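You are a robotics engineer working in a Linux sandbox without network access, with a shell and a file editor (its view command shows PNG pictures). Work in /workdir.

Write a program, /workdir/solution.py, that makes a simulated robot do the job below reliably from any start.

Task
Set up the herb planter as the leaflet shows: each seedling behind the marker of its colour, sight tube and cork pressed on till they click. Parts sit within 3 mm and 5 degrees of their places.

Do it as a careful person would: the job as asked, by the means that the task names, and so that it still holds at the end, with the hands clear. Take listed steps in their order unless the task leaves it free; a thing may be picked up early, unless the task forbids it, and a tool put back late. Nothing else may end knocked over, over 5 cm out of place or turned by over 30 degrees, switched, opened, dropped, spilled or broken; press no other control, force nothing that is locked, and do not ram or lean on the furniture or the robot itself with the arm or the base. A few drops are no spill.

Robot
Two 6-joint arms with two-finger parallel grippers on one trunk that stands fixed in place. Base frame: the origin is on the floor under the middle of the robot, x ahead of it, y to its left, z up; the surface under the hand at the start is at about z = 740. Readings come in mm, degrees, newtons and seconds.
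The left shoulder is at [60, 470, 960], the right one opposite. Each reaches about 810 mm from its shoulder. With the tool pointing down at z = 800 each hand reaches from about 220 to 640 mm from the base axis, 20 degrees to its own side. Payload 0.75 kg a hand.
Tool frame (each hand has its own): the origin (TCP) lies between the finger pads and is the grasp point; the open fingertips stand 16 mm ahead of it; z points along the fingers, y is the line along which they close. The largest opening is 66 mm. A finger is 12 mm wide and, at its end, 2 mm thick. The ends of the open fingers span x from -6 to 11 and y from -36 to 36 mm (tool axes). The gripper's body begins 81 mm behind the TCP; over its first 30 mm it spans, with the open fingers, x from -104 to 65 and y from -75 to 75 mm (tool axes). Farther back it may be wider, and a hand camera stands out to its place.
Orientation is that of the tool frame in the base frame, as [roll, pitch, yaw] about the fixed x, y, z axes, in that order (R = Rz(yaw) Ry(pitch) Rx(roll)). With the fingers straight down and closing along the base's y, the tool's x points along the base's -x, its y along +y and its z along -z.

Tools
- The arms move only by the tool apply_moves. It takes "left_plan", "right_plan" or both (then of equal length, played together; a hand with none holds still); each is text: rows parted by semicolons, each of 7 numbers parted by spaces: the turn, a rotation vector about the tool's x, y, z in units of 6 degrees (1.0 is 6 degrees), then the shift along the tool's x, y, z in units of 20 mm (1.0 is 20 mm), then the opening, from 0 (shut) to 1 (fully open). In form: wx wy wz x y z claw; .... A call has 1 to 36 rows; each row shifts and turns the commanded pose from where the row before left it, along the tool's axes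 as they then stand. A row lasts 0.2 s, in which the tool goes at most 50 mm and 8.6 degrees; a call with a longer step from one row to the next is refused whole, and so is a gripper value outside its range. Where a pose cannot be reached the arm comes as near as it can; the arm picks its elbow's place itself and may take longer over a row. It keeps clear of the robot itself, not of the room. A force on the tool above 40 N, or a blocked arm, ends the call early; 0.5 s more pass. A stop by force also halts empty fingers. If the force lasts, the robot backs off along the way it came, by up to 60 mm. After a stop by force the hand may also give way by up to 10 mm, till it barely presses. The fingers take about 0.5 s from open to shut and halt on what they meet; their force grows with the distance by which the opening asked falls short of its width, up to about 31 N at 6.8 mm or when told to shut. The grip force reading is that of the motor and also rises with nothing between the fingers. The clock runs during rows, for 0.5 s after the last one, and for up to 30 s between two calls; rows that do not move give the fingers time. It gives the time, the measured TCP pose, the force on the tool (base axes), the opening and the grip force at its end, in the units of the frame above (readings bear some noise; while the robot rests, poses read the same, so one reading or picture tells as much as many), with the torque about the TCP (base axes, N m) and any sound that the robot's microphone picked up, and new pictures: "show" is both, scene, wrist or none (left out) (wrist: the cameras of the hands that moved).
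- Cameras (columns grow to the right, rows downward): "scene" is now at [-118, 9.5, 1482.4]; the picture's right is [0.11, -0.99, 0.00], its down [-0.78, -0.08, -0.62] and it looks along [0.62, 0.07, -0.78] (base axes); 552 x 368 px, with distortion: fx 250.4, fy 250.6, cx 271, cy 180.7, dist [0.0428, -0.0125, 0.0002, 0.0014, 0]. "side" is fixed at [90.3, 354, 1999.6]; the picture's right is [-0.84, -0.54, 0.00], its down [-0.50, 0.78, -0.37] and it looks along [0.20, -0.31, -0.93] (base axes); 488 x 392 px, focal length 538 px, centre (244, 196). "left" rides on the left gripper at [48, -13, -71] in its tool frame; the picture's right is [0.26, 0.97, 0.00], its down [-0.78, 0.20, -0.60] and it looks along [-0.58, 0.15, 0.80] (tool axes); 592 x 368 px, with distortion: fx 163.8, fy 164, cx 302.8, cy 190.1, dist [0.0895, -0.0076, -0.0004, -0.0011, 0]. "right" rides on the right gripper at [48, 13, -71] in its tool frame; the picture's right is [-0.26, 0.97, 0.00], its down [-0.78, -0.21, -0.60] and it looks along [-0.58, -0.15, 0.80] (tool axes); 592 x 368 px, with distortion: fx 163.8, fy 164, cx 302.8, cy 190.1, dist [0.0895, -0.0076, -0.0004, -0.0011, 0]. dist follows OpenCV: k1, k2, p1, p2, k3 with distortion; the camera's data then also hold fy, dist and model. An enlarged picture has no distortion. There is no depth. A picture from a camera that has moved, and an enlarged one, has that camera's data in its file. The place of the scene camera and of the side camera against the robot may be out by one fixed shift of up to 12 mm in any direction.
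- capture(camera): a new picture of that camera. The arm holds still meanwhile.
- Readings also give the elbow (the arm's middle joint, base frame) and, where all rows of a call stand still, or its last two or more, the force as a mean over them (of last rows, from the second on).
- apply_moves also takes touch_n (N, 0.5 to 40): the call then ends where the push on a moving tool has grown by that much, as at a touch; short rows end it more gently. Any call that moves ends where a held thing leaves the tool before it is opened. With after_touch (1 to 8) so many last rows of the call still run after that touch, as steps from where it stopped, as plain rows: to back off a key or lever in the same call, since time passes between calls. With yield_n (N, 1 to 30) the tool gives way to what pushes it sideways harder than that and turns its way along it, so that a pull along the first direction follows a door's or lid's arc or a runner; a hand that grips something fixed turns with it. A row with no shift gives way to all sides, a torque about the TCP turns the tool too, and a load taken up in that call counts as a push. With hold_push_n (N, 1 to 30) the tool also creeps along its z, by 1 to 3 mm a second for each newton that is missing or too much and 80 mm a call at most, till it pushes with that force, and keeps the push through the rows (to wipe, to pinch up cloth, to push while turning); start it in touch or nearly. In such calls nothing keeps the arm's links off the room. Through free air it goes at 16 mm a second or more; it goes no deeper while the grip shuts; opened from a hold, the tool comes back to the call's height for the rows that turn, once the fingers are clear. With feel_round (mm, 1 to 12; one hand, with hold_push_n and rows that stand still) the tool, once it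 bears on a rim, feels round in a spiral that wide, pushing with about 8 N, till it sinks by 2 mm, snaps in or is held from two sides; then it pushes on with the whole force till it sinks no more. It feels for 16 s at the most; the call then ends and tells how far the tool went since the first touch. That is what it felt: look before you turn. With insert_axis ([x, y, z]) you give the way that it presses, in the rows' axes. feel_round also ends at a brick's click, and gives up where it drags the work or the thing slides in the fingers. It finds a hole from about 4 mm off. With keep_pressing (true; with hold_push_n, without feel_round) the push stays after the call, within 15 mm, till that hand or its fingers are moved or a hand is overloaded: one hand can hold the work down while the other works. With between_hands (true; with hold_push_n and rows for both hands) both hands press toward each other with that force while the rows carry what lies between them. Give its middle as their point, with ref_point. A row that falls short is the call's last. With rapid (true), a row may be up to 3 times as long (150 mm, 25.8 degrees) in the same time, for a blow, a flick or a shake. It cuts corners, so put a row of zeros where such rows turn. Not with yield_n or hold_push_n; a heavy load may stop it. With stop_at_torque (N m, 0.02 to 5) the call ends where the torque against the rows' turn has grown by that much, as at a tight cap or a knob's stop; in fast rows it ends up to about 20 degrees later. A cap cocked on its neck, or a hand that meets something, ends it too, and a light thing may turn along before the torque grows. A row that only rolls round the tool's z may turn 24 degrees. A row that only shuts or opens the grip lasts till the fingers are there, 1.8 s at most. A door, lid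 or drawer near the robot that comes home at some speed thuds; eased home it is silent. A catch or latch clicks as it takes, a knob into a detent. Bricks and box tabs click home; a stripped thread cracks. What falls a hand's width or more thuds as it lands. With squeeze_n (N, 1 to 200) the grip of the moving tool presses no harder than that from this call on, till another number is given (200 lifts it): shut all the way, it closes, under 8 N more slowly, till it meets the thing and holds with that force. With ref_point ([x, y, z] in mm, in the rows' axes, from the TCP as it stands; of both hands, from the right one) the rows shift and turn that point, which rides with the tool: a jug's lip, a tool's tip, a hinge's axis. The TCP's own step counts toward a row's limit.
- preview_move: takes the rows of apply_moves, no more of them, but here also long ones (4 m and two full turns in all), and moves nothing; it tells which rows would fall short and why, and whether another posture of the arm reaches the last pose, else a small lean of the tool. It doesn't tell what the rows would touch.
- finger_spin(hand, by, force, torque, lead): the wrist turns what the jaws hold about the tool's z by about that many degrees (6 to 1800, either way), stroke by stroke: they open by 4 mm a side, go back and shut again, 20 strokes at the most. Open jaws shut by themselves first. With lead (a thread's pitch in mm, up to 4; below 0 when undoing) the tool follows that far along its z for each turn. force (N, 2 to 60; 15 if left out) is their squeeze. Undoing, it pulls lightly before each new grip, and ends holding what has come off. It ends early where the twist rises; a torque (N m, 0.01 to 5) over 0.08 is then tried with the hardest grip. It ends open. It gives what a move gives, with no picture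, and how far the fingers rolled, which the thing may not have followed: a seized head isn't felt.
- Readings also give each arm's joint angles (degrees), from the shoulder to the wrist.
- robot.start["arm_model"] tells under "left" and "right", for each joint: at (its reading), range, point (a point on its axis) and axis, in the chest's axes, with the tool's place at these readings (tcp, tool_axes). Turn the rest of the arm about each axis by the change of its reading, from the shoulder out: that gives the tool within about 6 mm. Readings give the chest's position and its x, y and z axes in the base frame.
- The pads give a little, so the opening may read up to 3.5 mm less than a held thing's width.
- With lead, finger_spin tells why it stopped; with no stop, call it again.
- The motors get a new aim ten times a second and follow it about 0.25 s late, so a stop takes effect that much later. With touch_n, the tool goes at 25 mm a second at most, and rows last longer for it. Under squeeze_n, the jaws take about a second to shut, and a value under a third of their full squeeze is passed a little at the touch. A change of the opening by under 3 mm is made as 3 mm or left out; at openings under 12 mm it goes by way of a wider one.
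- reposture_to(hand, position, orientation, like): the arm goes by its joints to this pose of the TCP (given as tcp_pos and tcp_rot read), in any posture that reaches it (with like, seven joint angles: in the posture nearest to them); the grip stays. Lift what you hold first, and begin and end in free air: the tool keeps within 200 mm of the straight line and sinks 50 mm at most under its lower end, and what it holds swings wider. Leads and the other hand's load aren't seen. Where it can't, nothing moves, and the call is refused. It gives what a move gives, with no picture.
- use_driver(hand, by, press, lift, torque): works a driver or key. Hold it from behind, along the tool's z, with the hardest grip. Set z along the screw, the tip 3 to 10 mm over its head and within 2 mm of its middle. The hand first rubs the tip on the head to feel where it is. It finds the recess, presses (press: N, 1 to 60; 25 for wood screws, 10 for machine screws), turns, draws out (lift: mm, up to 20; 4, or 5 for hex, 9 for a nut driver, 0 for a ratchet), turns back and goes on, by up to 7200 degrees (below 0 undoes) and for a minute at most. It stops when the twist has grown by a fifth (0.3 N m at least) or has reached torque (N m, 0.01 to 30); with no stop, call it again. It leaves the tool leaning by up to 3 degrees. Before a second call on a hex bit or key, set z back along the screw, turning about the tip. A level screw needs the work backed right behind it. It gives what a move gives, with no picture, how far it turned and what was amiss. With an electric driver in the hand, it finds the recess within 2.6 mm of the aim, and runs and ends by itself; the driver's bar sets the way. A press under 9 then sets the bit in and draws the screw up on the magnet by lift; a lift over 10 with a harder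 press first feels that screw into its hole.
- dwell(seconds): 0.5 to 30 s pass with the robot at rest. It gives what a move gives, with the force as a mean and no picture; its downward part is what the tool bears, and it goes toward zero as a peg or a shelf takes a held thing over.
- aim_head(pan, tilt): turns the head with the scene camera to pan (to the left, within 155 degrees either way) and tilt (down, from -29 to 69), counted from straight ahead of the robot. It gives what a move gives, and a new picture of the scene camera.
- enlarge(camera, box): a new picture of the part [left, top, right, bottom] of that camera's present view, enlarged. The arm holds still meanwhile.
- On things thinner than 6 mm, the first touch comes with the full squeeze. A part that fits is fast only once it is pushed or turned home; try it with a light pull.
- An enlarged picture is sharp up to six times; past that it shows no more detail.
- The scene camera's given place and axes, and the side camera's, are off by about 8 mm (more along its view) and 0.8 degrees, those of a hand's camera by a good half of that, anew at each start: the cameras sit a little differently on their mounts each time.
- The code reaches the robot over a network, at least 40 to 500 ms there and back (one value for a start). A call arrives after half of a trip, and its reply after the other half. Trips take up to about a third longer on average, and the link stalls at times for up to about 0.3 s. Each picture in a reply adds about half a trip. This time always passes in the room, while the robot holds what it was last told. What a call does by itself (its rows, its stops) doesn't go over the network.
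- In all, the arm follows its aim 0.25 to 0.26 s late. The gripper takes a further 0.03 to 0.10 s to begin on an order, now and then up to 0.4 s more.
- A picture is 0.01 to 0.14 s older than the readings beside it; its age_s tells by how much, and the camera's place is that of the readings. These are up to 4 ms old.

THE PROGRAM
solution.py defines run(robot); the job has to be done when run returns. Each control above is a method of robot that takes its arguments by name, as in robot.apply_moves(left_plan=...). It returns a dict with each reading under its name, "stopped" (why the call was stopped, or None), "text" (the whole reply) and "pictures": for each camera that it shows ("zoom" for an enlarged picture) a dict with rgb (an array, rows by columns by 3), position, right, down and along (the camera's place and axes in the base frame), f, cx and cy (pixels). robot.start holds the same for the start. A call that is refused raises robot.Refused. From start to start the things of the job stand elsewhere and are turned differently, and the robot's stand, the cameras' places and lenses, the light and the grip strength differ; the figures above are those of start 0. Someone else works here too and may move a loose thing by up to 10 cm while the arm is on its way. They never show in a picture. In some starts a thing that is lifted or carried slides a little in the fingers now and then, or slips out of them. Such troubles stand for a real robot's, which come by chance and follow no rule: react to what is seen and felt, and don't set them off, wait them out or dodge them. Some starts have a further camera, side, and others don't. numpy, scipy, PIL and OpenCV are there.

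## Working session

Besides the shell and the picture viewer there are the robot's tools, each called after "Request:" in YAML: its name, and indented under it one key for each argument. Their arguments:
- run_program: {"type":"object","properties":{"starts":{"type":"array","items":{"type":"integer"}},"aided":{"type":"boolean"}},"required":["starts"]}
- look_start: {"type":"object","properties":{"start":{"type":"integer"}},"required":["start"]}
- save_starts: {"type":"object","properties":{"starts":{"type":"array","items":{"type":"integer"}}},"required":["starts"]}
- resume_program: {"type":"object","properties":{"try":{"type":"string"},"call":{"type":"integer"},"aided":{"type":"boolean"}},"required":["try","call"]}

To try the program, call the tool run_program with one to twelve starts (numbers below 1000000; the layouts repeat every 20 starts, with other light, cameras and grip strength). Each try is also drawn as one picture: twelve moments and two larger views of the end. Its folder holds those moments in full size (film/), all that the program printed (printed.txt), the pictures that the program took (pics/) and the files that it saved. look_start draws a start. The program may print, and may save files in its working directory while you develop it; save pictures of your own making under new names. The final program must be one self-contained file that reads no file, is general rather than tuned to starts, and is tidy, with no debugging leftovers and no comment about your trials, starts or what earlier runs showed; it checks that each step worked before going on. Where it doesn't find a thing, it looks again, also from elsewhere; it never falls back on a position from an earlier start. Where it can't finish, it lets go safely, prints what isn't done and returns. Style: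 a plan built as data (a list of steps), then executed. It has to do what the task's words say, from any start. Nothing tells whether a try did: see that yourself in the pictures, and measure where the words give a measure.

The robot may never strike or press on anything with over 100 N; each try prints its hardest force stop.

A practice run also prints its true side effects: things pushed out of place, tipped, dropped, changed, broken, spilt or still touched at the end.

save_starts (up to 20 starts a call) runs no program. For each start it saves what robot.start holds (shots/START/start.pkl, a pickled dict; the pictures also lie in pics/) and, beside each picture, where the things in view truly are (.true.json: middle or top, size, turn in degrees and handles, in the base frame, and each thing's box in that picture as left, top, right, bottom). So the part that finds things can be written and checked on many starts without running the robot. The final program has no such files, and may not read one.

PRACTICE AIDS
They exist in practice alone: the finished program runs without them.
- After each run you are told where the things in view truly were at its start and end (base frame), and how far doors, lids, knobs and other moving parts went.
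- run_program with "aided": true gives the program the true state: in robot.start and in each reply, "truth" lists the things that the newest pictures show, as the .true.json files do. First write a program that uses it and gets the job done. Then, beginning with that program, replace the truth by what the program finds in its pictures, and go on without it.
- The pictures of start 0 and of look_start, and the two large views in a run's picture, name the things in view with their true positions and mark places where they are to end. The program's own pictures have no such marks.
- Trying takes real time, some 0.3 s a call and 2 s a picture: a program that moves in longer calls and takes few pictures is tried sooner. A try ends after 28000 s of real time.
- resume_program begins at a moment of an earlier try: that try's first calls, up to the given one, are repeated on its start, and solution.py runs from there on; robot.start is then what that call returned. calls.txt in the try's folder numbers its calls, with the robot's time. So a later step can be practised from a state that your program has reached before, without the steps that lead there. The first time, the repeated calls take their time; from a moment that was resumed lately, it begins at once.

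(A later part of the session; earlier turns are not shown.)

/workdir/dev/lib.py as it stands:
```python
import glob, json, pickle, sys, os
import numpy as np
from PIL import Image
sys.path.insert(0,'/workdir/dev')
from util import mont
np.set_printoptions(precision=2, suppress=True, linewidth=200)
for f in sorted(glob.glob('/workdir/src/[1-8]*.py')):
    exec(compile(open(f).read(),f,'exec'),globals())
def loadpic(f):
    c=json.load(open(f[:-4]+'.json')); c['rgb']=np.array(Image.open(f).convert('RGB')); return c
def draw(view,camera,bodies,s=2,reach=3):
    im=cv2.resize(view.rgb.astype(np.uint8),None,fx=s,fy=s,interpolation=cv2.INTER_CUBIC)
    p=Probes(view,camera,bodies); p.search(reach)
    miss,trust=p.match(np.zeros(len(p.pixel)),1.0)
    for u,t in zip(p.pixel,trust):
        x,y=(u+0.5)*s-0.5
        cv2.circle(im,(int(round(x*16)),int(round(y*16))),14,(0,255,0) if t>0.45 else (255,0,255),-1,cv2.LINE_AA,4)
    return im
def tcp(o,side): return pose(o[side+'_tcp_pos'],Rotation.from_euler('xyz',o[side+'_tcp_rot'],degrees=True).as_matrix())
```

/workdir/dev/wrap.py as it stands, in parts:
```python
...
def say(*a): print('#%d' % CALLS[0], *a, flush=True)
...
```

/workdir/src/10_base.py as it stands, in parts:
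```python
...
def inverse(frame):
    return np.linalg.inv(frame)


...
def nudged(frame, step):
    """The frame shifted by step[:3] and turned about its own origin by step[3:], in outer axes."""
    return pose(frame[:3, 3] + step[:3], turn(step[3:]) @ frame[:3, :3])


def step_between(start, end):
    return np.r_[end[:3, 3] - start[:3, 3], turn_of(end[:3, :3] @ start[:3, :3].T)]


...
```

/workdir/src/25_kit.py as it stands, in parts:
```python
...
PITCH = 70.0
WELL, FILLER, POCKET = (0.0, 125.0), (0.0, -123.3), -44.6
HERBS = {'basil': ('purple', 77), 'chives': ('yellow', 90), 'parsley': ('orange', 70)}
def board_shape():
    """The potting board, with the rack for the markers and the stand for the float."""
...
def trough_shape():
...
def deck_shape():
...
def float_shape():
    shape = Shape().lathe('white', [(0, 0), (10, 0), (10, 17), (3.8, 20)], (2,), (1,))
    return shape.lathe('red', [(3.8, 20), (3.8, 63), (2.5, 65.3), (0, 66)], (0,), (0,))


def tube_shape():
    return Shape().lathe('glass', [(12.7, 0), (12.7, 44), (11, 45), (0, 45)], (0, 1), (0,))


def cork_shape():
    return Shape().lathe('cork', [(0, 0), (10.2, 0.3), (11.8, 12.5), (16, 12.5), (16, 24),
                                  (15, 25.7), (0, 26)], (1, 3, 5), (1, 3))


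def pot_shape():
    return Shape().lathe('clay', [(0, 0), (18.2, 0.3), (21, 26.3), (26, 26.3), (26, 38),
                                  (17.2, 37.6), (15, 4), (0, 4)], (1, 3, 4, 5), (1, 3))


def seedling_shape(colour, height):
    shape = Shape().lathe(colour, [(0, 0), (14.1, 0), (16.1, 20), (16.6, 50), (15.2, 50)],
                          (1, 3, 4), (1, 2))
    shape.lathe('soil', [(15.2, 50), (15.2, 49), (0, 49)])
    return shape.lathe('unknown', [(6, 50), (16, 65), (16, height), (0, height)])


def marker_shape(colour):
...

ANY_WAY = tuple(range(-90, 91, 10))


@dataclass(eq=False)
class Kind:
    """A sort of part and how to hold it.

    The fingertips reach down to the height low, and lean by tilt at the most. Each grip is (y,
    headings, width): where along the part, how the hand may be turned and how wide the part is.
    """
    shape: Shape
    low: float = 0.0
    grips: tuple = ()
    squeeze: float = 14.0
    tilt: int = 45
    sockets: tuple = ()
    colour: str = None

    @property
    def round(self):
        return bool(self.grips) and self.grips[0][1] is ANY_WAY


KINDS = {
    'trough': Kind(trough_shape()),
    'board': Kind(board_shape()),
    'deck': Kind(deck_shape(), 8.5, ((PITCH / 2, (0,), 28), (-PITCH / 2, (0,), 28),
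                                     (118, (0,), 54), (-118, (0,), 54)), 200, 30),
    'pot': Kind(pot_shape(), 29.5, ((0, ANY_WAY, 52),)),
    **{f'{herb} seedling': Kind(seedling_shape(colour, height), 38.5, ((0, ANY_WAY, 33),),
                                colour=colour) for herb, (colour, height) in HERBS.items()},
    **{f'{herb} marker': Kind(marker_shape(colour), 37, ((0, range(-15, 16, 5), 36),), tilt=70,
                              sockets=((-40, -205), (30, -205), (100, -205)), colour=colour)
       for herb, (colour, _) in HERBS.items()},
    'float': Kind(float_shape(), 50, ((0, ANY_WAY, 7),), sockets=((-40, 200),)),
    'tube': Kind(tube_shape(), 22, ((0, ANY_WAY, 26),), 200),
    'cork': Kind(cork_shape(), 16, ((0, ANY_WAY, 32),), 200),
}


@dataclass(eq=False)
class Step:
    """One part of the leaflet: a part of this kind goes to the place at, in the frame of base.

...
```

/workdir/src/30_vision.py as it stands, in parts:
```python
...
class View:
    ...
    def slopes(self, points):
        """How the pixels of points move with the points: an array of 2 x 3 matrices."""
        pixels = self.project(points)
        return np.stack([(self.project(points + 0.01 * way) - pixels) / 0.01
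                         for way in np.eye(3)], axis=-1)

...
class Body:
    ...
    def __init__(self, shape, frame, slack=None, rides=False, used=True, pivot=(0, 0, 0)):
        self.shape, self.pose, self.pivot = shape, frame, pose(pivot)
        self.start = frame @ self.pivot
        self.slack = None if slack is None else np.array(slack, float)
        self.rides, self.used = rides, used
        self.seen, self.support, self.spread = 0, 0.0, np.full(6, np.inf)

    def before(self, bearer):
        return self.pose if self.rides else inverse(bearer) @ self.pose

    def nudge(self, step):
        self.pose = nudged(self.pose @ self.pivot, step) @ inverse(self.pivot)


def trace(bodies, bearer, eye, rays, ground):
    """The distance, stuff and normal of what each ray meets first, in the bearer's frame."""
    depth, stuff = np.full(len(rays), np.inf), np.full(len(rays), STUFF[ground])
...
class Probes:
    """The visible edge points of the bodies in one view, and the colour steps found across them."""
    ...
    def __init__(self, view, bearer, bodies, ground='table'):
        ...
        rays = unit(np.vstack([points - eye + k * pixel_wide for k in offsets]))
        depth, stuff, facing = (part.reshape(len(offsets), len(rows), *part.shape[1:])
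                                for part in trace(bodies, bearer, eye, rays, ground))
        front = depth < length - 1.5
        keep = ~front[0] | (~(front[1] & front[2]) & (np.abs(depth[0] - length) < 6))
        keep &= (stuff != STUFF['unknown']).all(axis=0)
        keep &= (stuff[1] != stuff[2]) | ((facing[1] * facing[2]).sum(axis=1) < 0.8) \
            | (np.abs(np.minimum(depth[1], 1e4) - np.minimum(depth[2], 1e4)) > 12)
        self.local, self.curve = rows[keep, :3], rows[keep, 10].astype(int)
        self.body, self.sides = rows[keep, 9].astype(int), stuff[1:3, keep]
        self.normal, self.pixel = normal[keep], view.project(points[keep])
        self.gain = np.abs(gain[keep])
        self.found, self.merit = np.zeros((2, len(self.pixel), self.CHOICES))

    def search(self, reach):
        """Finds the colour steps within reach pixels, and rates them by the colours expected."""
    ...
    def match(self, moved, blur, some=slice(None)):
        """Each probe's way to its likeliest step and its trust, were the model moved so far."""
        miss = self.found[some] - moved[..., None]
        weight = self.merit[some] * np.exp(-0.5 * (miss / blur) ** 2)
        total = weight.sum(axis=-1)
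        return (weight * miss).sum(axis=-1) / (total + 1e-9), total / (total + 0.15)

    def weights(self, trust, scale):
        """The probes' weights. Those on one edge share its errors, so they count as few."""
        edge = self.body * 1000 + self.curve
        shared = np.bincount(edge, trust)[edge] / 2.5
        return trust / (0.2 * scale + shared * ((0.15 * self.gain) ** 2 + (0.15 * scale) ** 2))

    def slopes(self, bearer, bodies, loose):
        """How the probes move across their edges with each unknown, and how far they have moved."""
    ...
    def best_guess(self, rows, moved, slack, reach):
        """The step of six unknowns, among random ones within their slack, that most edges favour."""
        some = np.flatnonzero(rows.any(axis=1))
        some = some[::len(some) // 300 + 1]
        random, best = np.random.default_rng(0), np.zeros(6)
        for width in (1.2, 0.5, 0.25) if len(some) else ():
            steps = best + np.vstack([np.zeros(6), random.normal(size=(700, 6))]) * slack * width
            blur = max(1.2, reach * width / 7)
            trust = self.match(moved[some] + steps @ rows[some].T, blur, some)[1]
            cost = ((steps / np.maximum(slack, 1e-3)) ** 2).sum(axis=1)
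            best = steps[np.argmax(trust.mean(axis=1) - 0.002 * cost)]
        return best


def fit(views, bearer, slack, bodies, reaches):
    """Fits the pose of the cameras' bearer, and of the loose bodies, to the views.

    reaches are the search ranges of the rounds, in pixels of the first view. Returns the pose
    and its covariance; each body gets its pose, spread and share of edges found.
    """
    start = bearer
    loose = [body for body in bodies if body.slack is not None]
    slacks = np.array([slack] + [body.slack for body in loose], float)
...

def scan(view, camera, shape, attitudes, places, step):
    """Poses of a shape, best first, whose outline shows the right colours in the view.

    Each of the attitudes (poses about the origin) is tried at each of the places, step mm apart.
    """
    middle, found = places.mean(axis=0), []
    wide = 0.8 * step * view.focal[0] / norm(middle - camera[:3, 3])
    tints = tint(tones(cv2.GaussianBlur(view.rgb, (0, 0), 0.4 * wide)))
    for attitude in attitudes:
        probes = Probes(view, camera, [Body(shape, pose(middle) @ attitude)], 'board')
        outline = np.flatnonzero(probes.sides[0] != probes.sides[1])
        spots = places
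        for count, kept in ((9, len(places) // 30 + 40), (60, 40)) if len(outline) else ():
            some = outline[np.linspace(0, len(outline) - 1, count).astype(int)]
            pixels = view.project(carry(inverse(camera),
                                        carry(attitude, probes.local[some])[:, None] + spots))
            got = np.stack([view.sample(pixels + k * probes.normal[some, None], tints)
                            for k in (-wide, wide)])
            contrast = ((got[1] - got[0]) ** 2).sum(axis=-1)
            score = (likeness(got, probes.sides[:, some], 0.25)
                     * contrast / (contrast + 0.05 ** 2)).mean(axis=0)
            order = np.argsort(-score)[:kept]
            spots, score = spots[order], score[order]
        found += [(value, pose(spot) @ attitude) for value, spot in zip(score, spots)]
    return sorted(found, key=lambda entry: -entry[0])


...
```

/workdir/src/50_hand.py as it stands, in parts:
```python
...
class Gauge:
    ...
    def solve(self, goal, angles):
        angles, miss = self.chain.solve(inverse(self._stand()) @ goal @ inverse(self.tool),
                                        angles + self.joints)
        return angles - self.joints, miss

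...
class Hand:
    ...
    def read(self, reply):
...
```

View /workdir/start0/pics/000_scene.png

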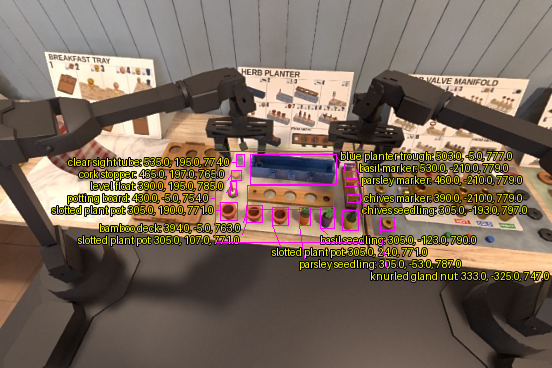

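```bash
cd /workdir; ls runs/018_start0 runs/018_start0/film | head -40; W=170 dev/lg 018_start0 100 345 | head -90
```

```text
runs/018_start0:
calls.txt
film
film.png
log.pkl
pics
printed.txt
solution.py

runs/018_start0/film:
00_0s.png
01_43s.png
02_67s.png
03_112s.png
04_157s.png
05_224s.png
06_280s.png
07_389s.png
08_538s.png
09_706s.png
10_786s.png
11_915s.png
#102 fit left d=[-0.3 0.3 0.2 0 -0.1 0] sup 0.95 | trough [0.1 0.2 0 0 0 0] 2373/0.95 | deck [0 0.1 0 0 -0.1 0] 1845/0.95
#102 off seat [0.3 -0.9 15.1 -0.4 -0.3 0.2] gap 28.9 F [2.1 -3.6 0.3]
#105 settle 3 [0 0.2 -0.7 0.2 0.1 -0.1]
#106 lower 8.2 [-0.3 0.3 -7.8 -0.2 0 0] F [-0.8 0.2 1.4]
#109 fit left d=[-0.3 -0.2 -0.4 0.1 0.2 0.2] sup 0.94 | trough [-0.4 -0.3 0 0 0 0] 1342/0.94 | deck [0.8 0.5 -0.7 0.2 1.2 0] 1303/0.95
#109 off seat [-1.4 0.7 3.6 -0.6 1.3 -0.1] gap 28.9 F [-0.8 0.2 1.4]
#110 lower 5.6 [0.7 -0.3 -2.3 -0.1 -0.2 0.2] F [-2.2 1.2 5.9]
#113 fit left d=[-0.6 -0.4 0.2 0 0.1 0.1] sup 0.94 | trough [-0.4 -0.2 0 0 0 0] 1876/0.96 | deck [0 0.1 0 -0.5 -0.7 0.2] 1338/0.94
#113 off seat [-0.5 0.4 1.2 -0.1 0.4 0.1] gap 28.9 F [-2.2 1.2 5.9]
#117 fit left d=[-0.6 -0.2 0 0 0.1 0.1] sup 0.95 | trough [-0.3 -0.1 0 0 0 0.1] 1883/0.96 | deck [0 0 0 0 0.1 0] 1326/0.95
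#117 off seat [-1 0.3 1.3 -0.2 0.4 -0.1] gap 28.9 F [5 -7.3 -1.7]
#121 fit left d=[2.1 -0.1 -0.6 0.1 1.4 -0.2] sup 0.94 | deck [0.1 0 -1.3 0.3 1.6 -0.2] 1431/0.94
#121 off seat [-1.6 0.3 0 0.2 2 0.2] gap 35.9 F [0.8 -1.3 -2.3]
#121 FETCH tube [530.2 199.8 752] -> sight tube left cost 0.4 h-50 t15 y1 t 188.6
#123 fit left d=[-0.9 -1.3 -0.1 -0.9 -1.5 -0.4] sup 0.93 | tube [-0.4 -0.8 0 0 0 0] 79/0.80
#125 settle 2 [0.5 -0.4 0.6 0 0.1 0.3]
#128 fit left d=[0.6 0.6 0.1 -0.4 -0.1 0.1] sup 0.92 | tube [0.8 -0.1 0 0 0 0] 289/0.91
#136 settle 8 [0.2 -0.8 -2.3 -0.4 -0.1 0.1]
#137 shut 24.6
#139 fit left d=[-0.8 0.3 0.6 -0.2 -0.3 0] sup 0.93 | tube [0 -0.1 0.1 -0.4 -0.6 0.4] 199/0.95
#140 PUT sight tube gap 24.6
#143 fit left d=[0 1.3 -0.2 -0.3 0 0] sup 0.93 | deck [0.9 -1.2 0 0 0 -0.4] 457/0.82 | tube [0.2 -0.1 -0.4 0 -0.3 0.1] 182/0.96
#143 off seat [-2.3 2.4 25.3 -0.1 -0.5 0.1] gap 24.6 F [-2.5 1.6 0.6]
#146 settle 3 [0.5 -0.6 1.6 0.5 0.4 0.1]
#149 fit left d=[0 0.1 -0.1 0 0 0] sup 0.93 | deck [0 0.2 0 0 0 0] 457/0.78 | tube [-0.1 0.2 0.1 0.4 0.2 -0.5] 188/0.97
#149 off seat [0.9 0.5 15.5 -0.5 0.1 0.8] gap 24.6 F [-4.2 3.1 0]
#156 settle 7 [0.2 -0.2 -0.4 -0.5 -0.8 -0.1]
#157 lower 7.9 [-0.4 -0.5 -6 -0.2 -0.3 -0.3] F [1.2 -0.8 1.4]
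#159 fit left d=[0 0.1 -0.3 0 0 0] sup 0.94 | deck [0 0 0 0 0 0] 400/0.83 | tube [-0.1 -0.1 0.3 -0.4 0 0.4] 214/0.97
#159 off seat [-0.4 -0.4 4.3 0.6 0.2 -0.5] gap 24.6 F [1.2 -0.8 1.4]
#160 lower 6.3 [0.4 -0.2 -3.1 -0.1 -0.2 0.2] F [-1.7 0.7 5.4]
#162 fit left d=[0.1 -0.2 0.2 -0.1 0 0] sup 0.95 | deck [0 0 0 0 0 0] 394/0.85 | tube [0 0 0 0 0 0] 214/0.97
#162 off seat [0.2 -0.9 1.4 0.5 0 -0.3] gap 24.6 F [-1.7 0.7 5.4]
#163 push 8 [0.3 -1.1 -0.4 0.4 0 -0.4] F [4.2 -3.9 13]
 #164 None ['heard: snap']
#164 push 12 [-0.4 -0.2 -1.1 0.5 0.2 -0.6] F [3.2 -2.3 16]
#167 fit left d=[0.5 0.2 -0.1 0 0.1 0] sup 0.95 | deck [0.2 0.2 0 0 0 0] 375/0.86 | tube [-0.4 0 0.3 -0.4 -1.5 0.3] 210/0.96
#167 off seat [0 -0.6 0.6 -0.2 -1 -0.9] gap 24.6 F [-4.5 1.7 -2.5]
#171 fit left d=[-0.1 -0.1 0.4 -0.1 -0.2 0] sup 0.91 | tube [0.2 -0.2 -2 1.5 1.9 0] 279/0.85
#171 off seat [0.6 -0.9 -1.4 1.3 0.9 -1] gap 33.8 F [0 -0.9 -3.3]
#171 FETCH cork [459.4 201.4 752] -> stop left cost 3.4 h-30 t15 y1 t 257.1
#173 fit left d=[-1.1 -0.5 0.6 -0.4 0.2 0.2] sup 0.93 | cork [0.4 -0.3 0 0 0 0] 77/0.79
#181 settle 8 [0.3 0.5 -3.4 -0.4 -0.2 -0.4]
#184 fit left d=[-0.9 0.5 -0.1 -0.2 -0.1 0] sup 0.87 | cork [-0.9 0 0 0 0 0] 289/0.79
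#185 settle 1 [0.4 -0.5 -0.4 0.1 0.2 0]
#186 shut 30.2
#188 fit left d=[0.1 -0.1 -0.4 -0.1 0 0] sup 0.93 | cork [-0.3 1 0.4 0.2 3 -0.5] 220/0.90
#189 PUT stop gap 30.2
#192 fit left d=[0.1 0.9 -0.7 0.4 0.6 -0.4] sup 0.94 | board [0 -0.9 0 0 0 0.2] 19/1.00 | cork [0.7 0 0.8 -0.3 -0.1 0.4] 237/0.93
#192 off seat [-0.2 1.3 14.7 1.3 -0.2 -0.1] gap 30.2 F [-0.4 -0.3 1.8]
#195 fit left d=[-1.7 1.5 0.8 0.3 0.2 0] sup 0.88 | board [0 0 0 0 0 0] 6/1.00 | cork [0.1 0 0 0 0 -0.1] 236/0.93
#195 off seat [1 1.8 4.8 0.2 0.1 0.3] gap 30.2 F [0 -0.4 1.8]
#203 settle 8 [-0.2 1.5 -5.5 0.3 -0.5 0.2]
#204 lower 13.0 [-0.7 1.1 -8.3 0.1 -0.1 0] F [-1.6 1.6 5.6]
#206 fit left d=[-0.4 0.8 0.2 0 0.2 -0.1] sup 0.86 | board [0 0 0 0 0 0] 3/1.00 | cork [0 0 0 -0.3 -0.1 0.4] 238/0.91
#206 off seat [-0.6 0 0.8 0.1 0.3 -0.5] gap 30.2 F [-1.6 1.6 5.6]
#207 lower 2.8 [0.5 -0.5 0 -0.2 -0.2 0] F [-1.6 2 6.2]
#209 fit left d=[-0.5 0.9 0.1 0.1 0.1 -0.1] sup 0.84 | board [0 0 0 0 0 0] 5/1.00 | cork [0.1 0 -0.2 0.2 0.6 -0.3] 236/0.92
#209 off seat [-0.5 -0.1 1 0.1 0.8 -0.3] gap 30.2 F [-1.6 2 6.2]
#212 fit left d=[-0.5 0.6 0.2 0 0.1 -0.1] sup 0.84 | board [0 0 0 0 0 0] 3/1.00 | cork [0 0 0.1 0.2 0.6 -0.2] 234/0.91
#212 off seat [-0.7 0 0.9 0.2 1.4 -0.3] gap 30.2 F [3 -4 1.8]
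#216 fit left d=[0.7 0.5 -0.3 -0.2 -0.1 -0.2] sup 0.92 | cork [0.6 0.3 -0.8 1.2 2.1 0] 284/0.93
#216 off seat [-0.5 0 0 1.4 3.5 -0.3] gap 40.2 F [0.5 -1.2 -2.6]
#216 FETCH cork [424.7 -21.3 752] -> cork right cost 0.8 h40 t15 y-1 t 315.2
#219 fit right d=[0.8 0.3 1.2 -0.2 1.3 -0.4] sup 0.88 | cork [2 -2 0 0 0 0] 76/0.80
#221 settle 2 [0.5 1 1.2 0.2 -0.2 -0.2]
#224 fit right d=[-0.2 -0.4 0.3 -0.1 -0.1 -0.2] sup 0.85 | cork [-0.2 -0.7 0 0 0 0] 272/0.78
#226 settle 2 [-0.3 0.6 0.7 -0.2 -0.1 0.1]
#227 shut 30.2
#229 fit right d=[-1.1 -0.4 0.2 0.1 0.2 0] sup 0.81 | cork [1.3 -0.6 -0.6 0.6 -3.1 -0.1] 213/0.77
#230 PUT cork gap 30.2
#233 fit right d=[2.2 -0.3 -0.7 -0.1 -1.2 0.2] sup 0.90 | deck [0.1 1.6 0 0 0 -0.1] 538/0.87 | cork [-1 -0.1 0.1 0.4 6.9 -0.4] 215/0.79
#233 off seat [1.8 -6.1 23.9 -4.7 3.9 0.6] gap 30.2 F [-0.2 0 0.2]
#236 fit right d=[0.1 0.9 -0.5 0 0 0.1] sup 0.87 | deck [0.2 0.1 0 0 0 0] 476/0.87 | cork [0.1 -0.1 -0.1 0.6 -0.5 -0.8] 210/0.71
#236 off seat [-2.6 1.7 15.5 -0.6 -0.2 0.9] gap 30.2 F [5.5 3.2 -1.6]
#244 settle 8 [-0.3 -0.3 -1.7 -0.2 0.5 -0.1]
#245 lower 9.2 [2.9 1.2 -3.6 0.4 -0.5 0.1] F [0.7 -0.1 0.2]
#247 fit right d=[-0.2 0.2 -0.2 0 0 -0.1] sup 0.88 | deck [0.1 0.2 0 0 0 -0.1] 535/0.88 | cork [0 0.1 0.2 -0.2 -0.1 0.2] 207/0.71
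#247 off seat [3.4 1.9 14.3 0.8 -0.9 0] gap 30.2 F [0.7 -0.1 0.2]
#251 fit right d=[0.5 -0.1 0.2 0 0 -0.1] sup 0.89 | deck [0.1 -0.1 0 0 0 0] 563/0.87 | cork [-0.1 -0.1 0 -0.1 0.5 0.2] 211/0.81
#251 off seat [0.5 1.4 21.7 0.1 0.1 -0.3] gap 30.2 F [1.7 0.9 0.7]
#259 settle 8 [-1 0.2 -3.5 0.4 0 0.1]
#260 lower 11.0 [-0.6 -0.1 -6.5 0.1 0 0.4] F [1 0.8 2.1]
#262 fit right d=[-0.3 0.2 -0.8 -0.1 0.1 0] sup 0.88 | deck [0.2 0.2 0 0 0 0] 477/0.88 | cork [0.1 -0.1 -0.2 0.1 -0.2 -0.1] 207/0.74
#262 off seat [-0.2 -0.5 12.8 -0.4 -0.1 0.3] gap 30.2 F [1 0.8 2.1]
#266 fit right d=[0.4 0.1 0.7 0.1 0 0] sup 0.88 | deck [0 -0.1 0 0 0 -0.1] 561/0.85 | cork [0.3 0.1 0.3 0.7 -2.6 -0.9] 212/0.71
#266 off seat [1.4 1.3 20.8 1.3 -3 0.5] gap 30.2 F [2 1.4 1.2]
#269 settle 3 [0 -0.4 1.1 0.3 0 0]
#270 lower 6.4 [0.3 0.3 -3.3 0.1 -0.1 0] F [0 0.3 4.4]
#272 fit right d=[0.1 -0.3 0.2 0 -0.1 0] sup 0.89 | deck [0 0 0 0 0 0] 497/0.88 | cork [-0.2 -0.1 -0.1 0.4 0.8 -0.4] 211/0.72
```

```bash
cd /workdir; grep -n "dip\|line_up\|hover" dev/*.py | head -20; tail -50 solution.py | head -70
```

```text
        finally:
            if after: after(s, *a, **k)
    setattr(cls, name, g)
def _lb(s, hand, focus=None, *a, **k): LAST.update(tag=hand.side, gap=hand.gap, focus=focus and focus.name, fpose=focus.pose if focus else np.eye(4))
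def _la(s, hand, *a, **k):
    LAST['tag'] = None
    leg = LAST.get('leg')
    if leg and LAST.get('phase') == 'put':
        P = hand.pose @ hand.hold if hand.part else leg.part.pose
        say('      off seat', step_between(np.eye(4), inverse(s.bench.seat(leg.step)) @ P), 'gap', hand.gap, 'F', hand.force)
wrap(Job, 'look', _lb, _la)
wrap(Job, 'calibrate', lambda s, h: LAST.update(tag='cal ' + h.side, gap=66, focus=None, fpose=np.eye(4)), lambda s, h: (LAST.update(tag=None), say('calibrated', h.side, h.mount[:3, 3], 'true-read', step_between(h.read_pose, h.pose))))
def _fb(s, leg):
    LAST.update(leg=leg, phase='fetch'); T = leg.grip
    say('FETCH', leg.part.name, leg.part.pose[:3, 3], '->', leg.step.name, leg.hand.side, 'cost %.1f h%.0f t%.0f y%.0f' % (leg.cost, np.degrees(np.arctan2(-T[0, 1], T[1, 1])), np.degrees(np.arccos(-T[2, 2])), T[1, 3]), 't', s.robot.t)
wrap(Job, 'fetch', _fb)
wrap(Job, 'put', lambda s, leg: (LAST.update(phase='put'), say('PUT', leg.step.name, 'gap', leg.hand.gap)), lambda s, leg: LAST.update(phase=None))
def _sa(s, goal, point, within):
    say('      settle %d' % (CALLS[0] - LAST['c']), s.miss(goal, point))
wrap(Hand, 'set_fingers', None, lambda s, o, **k: o == 0 and say('      shut', s.gap))
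wrap(Hand, 'push', None, lambda s, goal, force: say('      push', force, step_between(goal, s.pose), 'F', s.force))
wrap(Bench, 'survey', None, lambda s: say('survey', [p.name for p in s.parts if p.pose is None], getattr(s, 'supports', None)))
_run = run
def run(robot):
    global PLAN
    t = time.time()
    if OPT.get('steps'):
        _co = Job.carry_out
        Job.carry_out = lambda s, step: _co(s, step) if PLAN.index(step) in OPT['steps'] else None
    try: _run(Spy(robot))
    except Exception: print(traceback.format_exc())
    for q in TRUTH.get('now') or (): print(q['name'], q['centre'], q['yaw'], q['tilt'], q['foot_top_z'])
    pickle.dump(LOG, open('log.pkl', 'wb'))
    say('END real %.0fs cpu %.0fs' % (time.time() - t, time.process_time()))
def run(robot):
    global EASE, ABS
    np.set_printoptions(precision=2); robot=Spy(robot)
    h=Hand(robot,'right'); l=Hand(robot,'left'); l.move(l.home,35); pt=np.array([0,0,50.]); res={}
    for place,hd,tl in (((465,0,930),0,45),((510,-128,930),40,15)):
        g=pose(place,tool_axes(hd,tl)); z=carry(g,pt)[2]
        h.follow(h.swing(h.angles,raised(g,20),35))
        for i in range(24):
            EASE,ABS=[(0,0),(1.3,0),(0,1)][i%3]
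            h.move(h.hover(g,pt,14),5); h.move(h.hover(g,pt,7),5); c=CALLS[0]
            h.line_up(g,pt,0.4); n=CALLS[0]-c; hv=carry(h.pose,pt)[2]-z
            m=lambda: step_between(h.gauge.pose(h.dipped(h.angles,pt,z))@pose(pt),g@pose(pt))
            m0=m(); h.dip(pt,z); m1=m()
            res.setdefault((tl,EASE,ABS),[]).append((n,hv,carry(h.pose,pt)[2]-z,norm(m0[:2]),norm(m1[:2]),abs(m1[5]),norm(m1[3:5])))
    for k,v in res.items():
        v=np.array(v); print(k,'n',v[:,0].astype(int),'hover %.1f+-%.1f z %.1f+-%.1f before %.2f'%(v[:,1].mean(),v[:,1].std(),v[:,2].mean(),v[:,2].std(),v[:,3].mean()),'after',np.sort(v[:,4]).round(1),'yaw %.2f tilt %.2f'%tuple(v[:,5:].mean(0)))
```

```bash
cd /workdir/dev; python3 show.py 018_start0 182 184 261 262 2>&1 | tail -3
```

```text
    e=[e for e in L if int(c) in e['calls']][-1]
      ~~~~~~~~~~~~~~~~~~~~~~~~~~~~~~~~~~~~~~^^^^
IndexError: list index out of range
```

View /workdir/dev/o.png

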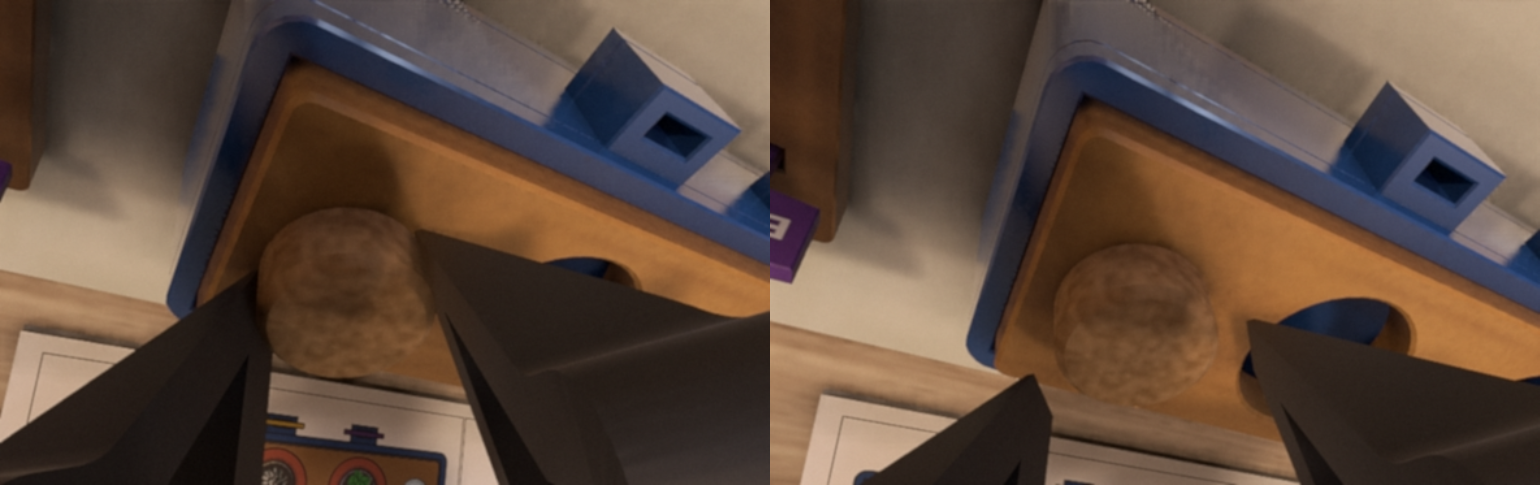

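```bash
cd /workdir; cp -r src dev/src_021; python3 - <<'P'
import re
# ---------------- kit
s=open('src/25_kit.py').read()
i=s.index("ANY_WAY = ")
s=s[:i]+'''@dataclass(eq=False)
class Kind:
    """A sort of part and how to hold it.

    The fingertips reach down to the height low, and lean by tilt at the most. Each of the holds is
    (y, width): where along the part they close and how wide it is there. A part that is not round
    may be gripped awry by the headings.
    """
    shape: Shape
    low: float = 0.0
    holds: tuple = ()
    squeeze: float = 200.0
    tilt: int = 45
    round: bool = False
    headings: tuple = (0,)
    sockets: tuple = ()
    colour: str = None


KINDS = {
    'trough': Kind(trough_shape()),
    'board': Kind(board_shape()),
    'deck': Kind(deck_shape(), 8.5, ((PITCH / 2, 28), (-PITCH / 2, 28), (118, 54), (-118, 54)),
                 tilt=30),
    'pot': Kind(pot_shape(), 29.5, ((0, 52),), 14, round=True),
    **{f'{herb} seedling': Kind(seedling_shape(colour, height), 38.5, ((0, 33),), 14, round=True,
                                colour=colour) for herb, (colour, height) in HERBS.items()},
    **{f'{herb} marker': Kind(marker_shape(colour), 37, ((0, 36),), tilt=70,
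                              headings=(-15, -10, -5, 0, 5, 10, 15),
                              sockets=((-40, -205), (30, -205), (100, -205)), colour=colour)
       for herb, (colour, _) in HERBS.items()},
    'float': Kind(float_shape(), 50, ((0, 7),), 14, round=True, sockets=((-40, 200),)),
    'tube': Kind(tube_shape(), 22, ((0, 26),), round=True),
    'cork': Kind(cork_shape(), 15, ((0, 32),), round=True),
}


@dataclass(eq=False)
class Step:
    """One step of the leaflet: a part of this kind goes to the place at, in the frame of base.

    clear is the height over that seat at which the part is free of the base. Each of the gates is
    (height, play): there it enters an opening, and has to be aimed that well. sights are points of
    the base to look at, where the part hides its place. A part that clicks is pressed home.
    """
    name: str
    kind: str
    base: str
    at: tuple
    clear: float
    gates: tuple = ()
    sights: tuple = ()
    clicks: bool = False


ROW = (('basil', PITCH), ('chives', 0.0), ('parsley', -PITCH))
PLAN = [
    Step('float', 'float', 'trough', (*WELL, 7), 44, ((24, 0.8),)),
    Step('deck', 'deck', 'trough', (0, 0, 44), 30, ((29, 0.7), (7, 0.4)),
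         sights=((-40, PITCH, 50), (-40, -PITCH, 50))),
    Step('sight tube', 'tube', 'deck', (*WELL, 15), 15, ((8, 0.6),), clicks=True),
    Step('cork', 'cork', 'deck', (*FILLER, 2.5), 13, ((12.5, 0.6),), clicks=True),
    *[Step(f'{herb} pot', 'pot', 'deck', (0, y, -10.5), 26, ((25.5, 1.2),)) for herb, y in ROW],
    *[Step(f'{herb} seedling', f'{herb} seedling', f'{herb} pot', (0, 0, 4), 34, ((34, 1.2),))
      for herb, _ in sorted(ROW, key=lambda entry: HERBS[entry[0]][1])],
    *[Step(f'{herb} marker', f'{herb} marker', 'trough', (POCKET, y, 26), 20, ((20, 0.3),))
      for herb, y in ROW],
]
'''
open('src/25_kit.py','w').write(s)

# ---------------- vision
s=open('src/30_vision.py').read()
s=s.replace('''        self.seen, self.support, self.spread = 0, 0.0, np.full(6, np.inf)

''','''        self.seen, self.support = 0, 0.0

''')
s=s.replace('''    def nudge(self, step):
        self.pose = nudged(self.pose @ self.pivot, step) @ inverse(self.pivot)
''','''    def nudge(self, step):
        self.pose = nudged(self.pose @ self.pivot, step) @ inverse(self.pivot)

    def way_back(self):
        return step_between(self.pose @ self.pivot, self.start)
''')
s=s.replace('''        self.local, self.curve = rows[keep, :3], rows[keep, 10].astype(int)
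        self.body, self.sides = rows[keep, 9].astype(int), stuff[1:3, keep]
''','''        self.local, self.sides = rows[keep, :3], stuff[1:3, keep]
        self.body, self.edge = rows[keep, 9].astype(int), (rows[keep, 9:] @ (1000, 1)).astype(int)
        self.say = np.bincount(self.edge)[self.edge].clip(3) ** -0.5
''')
s=s.replace('''        edge = self.body * 1000 + self.curve
        shared = np.bincount(edge, trust)[edge] / 2.5
''','''        shared = np.bincount(self.edge, trust)[self.edge] / 2.5
''')
s=s.replace('''            best = steps[np.argmax(trust.mean(axis=1) - 0.002 * cost)]''','''            best = steps[np.argmax(np.average(trust, 1, self.say[some]) - 0.003 * cost)]''')
i=s.index("def fit(views"); j=s.index("def scan(view")
s=s[:i]+'''class Fit:
    """Fits the pose of a camera's bearer, and of the bodies that have slack, to pictures."""

    def __init__(self, bearer, slack, bodies):
        self.start, self.bearer, self.bodies = bearer, bearer, bodies
        self.loose = [body for body in bodies if body.slack is not None]
        self.slacks = np.array([slack] + [body.slack for body in self.loose], float).clip(1e-3)
        self.doubt, self.support = np.diag(self.slacks[0] ** 2), 0.0

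    def way_back(self):
        """The steps that lead each pose back to where it started."""
        return np.array([step_between(self.bearer, self.start)]
                        + [body.way_back() for body in self.loose])

    def nudge(self, steps):
        self.bearer = nudged(self.bearer, steps[0])
        for body, step in zip(self.loose, steps[1:]):
            body.nudge(step)

    def run(self, views, reaches):
        """Runs a round for each of the reaches, which are search ranges in the first view's pixels.

        A first reach of 7 or more begins with a wide search. Each body is told the share of its
        edges that the views show.
        """
        scales = [min(view.focal[0] / views[0].focal[0], 3.0) for view in views]
        for number, reach in enumerate(reaches):
            probes = [Probes(view, self.bearer, self.bodies) for view in views]
            for probe, scale in zip(probes, scales):
                probe.search(np.ceil(reach * scale))
            if number == 0 and reach >= 7:
                self._leap(probes[0], reach)
            for blur in np.geomspace(min(reach / 2.5, 3.0), max(reach / 12, 0.7), 4):
                self._improve(probes, scales, blur)
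        return self

    def _leap(self, probe, reach):
        for index in np.flatnonzero(self.slacks.max(axis=1) > 1):
            rows, moved = probe.slopes(self.bearer, self.bodies, self.loose)
            steps = np.zeros(self.slacks.shape)
            steps[index] = probe.best_guess(rows[:, 6 * index:6 * index + 6], moved,
                                            self.slacks[index], reach)
            self.nudge(steps)

    def _improve(self, probes, scales, blur):
        matrix = np.diag(self.slacks.ravel() ** -2)
        vector, tally = matrix @ self.way_back().ravel(), np.zeros((len(self.bodies), 3))
        for probe, scale in zip(probes, scales):
            rows, moved = probe.slopes(self.bearer, self.bodies, self.loose)
            miss, trust = probe.match(moved, blur * np.sqrt(scale))
            weight = probe.weights(trust, scale)
            matrix += rows.T @ (rows * weight[:, None])
            vector += rows.T @ (miss * weight)
            np.add.at(tally, probe.body, np.c_[trust >= 0, probe.say, probe.say * (trust > 0.45)])
        self.nudge(np.linalg.solve(matrix, vector).reshape(-1, 6))
        self.doubt = np.linalg.inv(matrix)[:6, :6]
        for body, (seen, total, found) in zip(self.bodies, tally):
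            body.seen, body.support = int(seen), found / max(total, 1e-3)
        _, total, found = tally[[not body.rides for body in self.bodies]].sum(axis=0)
        self.support = found / max(total, 5)


'''+s[j:]
open('src/30_vision.py','w').write(s)
P
grep -n "fit(\|support_of\|spread" src/*.py
```

```text
src/45_bench.py:104:            fit([view], view.given, np.zeros(6), [trough], (12, 5))
src/45_bench.py:105:            camera = fit([view], view.given, HEAD_SLACK, [trough], (5, 3, 2))[0]
src/45_bench.py:134:                fit([view], camera, np.zeros(6), others + [body], (5, 3, 2))
src/45_bench.py:140:    def refit(self, views, camera, slack):
src/45_bench.py:146:        camera = fit(views, camera, slack, bodies, (5, 3, 2))[0]
src/45_bench.py:166:        for part in self.refit(views, self.fix @ view.given, slack):
src/45_bench.py:172:            self.refit(views, self.fix @ view.given, slack)
src/50_hand.py:38:    def spread(self, angles):
src/60_job.py:53:            frame, doubt = fit([view], trough.pose @ inverse(seen) @ hand.pose, (8, 8, 8, 3, 3, 3),
src/60_job.py:55:            if sharpness > 0.5 and support_of(bodies) > SHOWN:
src/60_job.py:78:            spread = 1.5 * hand.gauge.spread(hand.angles) + (1, 1, 1, 0.3, 0.3, 0.3)
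src/60_job.py:79:            frame, doubt = fit(views, hand.pose, spread * width,
src/60_job.py:83:            if support_of(bodies.values()) > SHOWN - 0.1 and not unseen:
```

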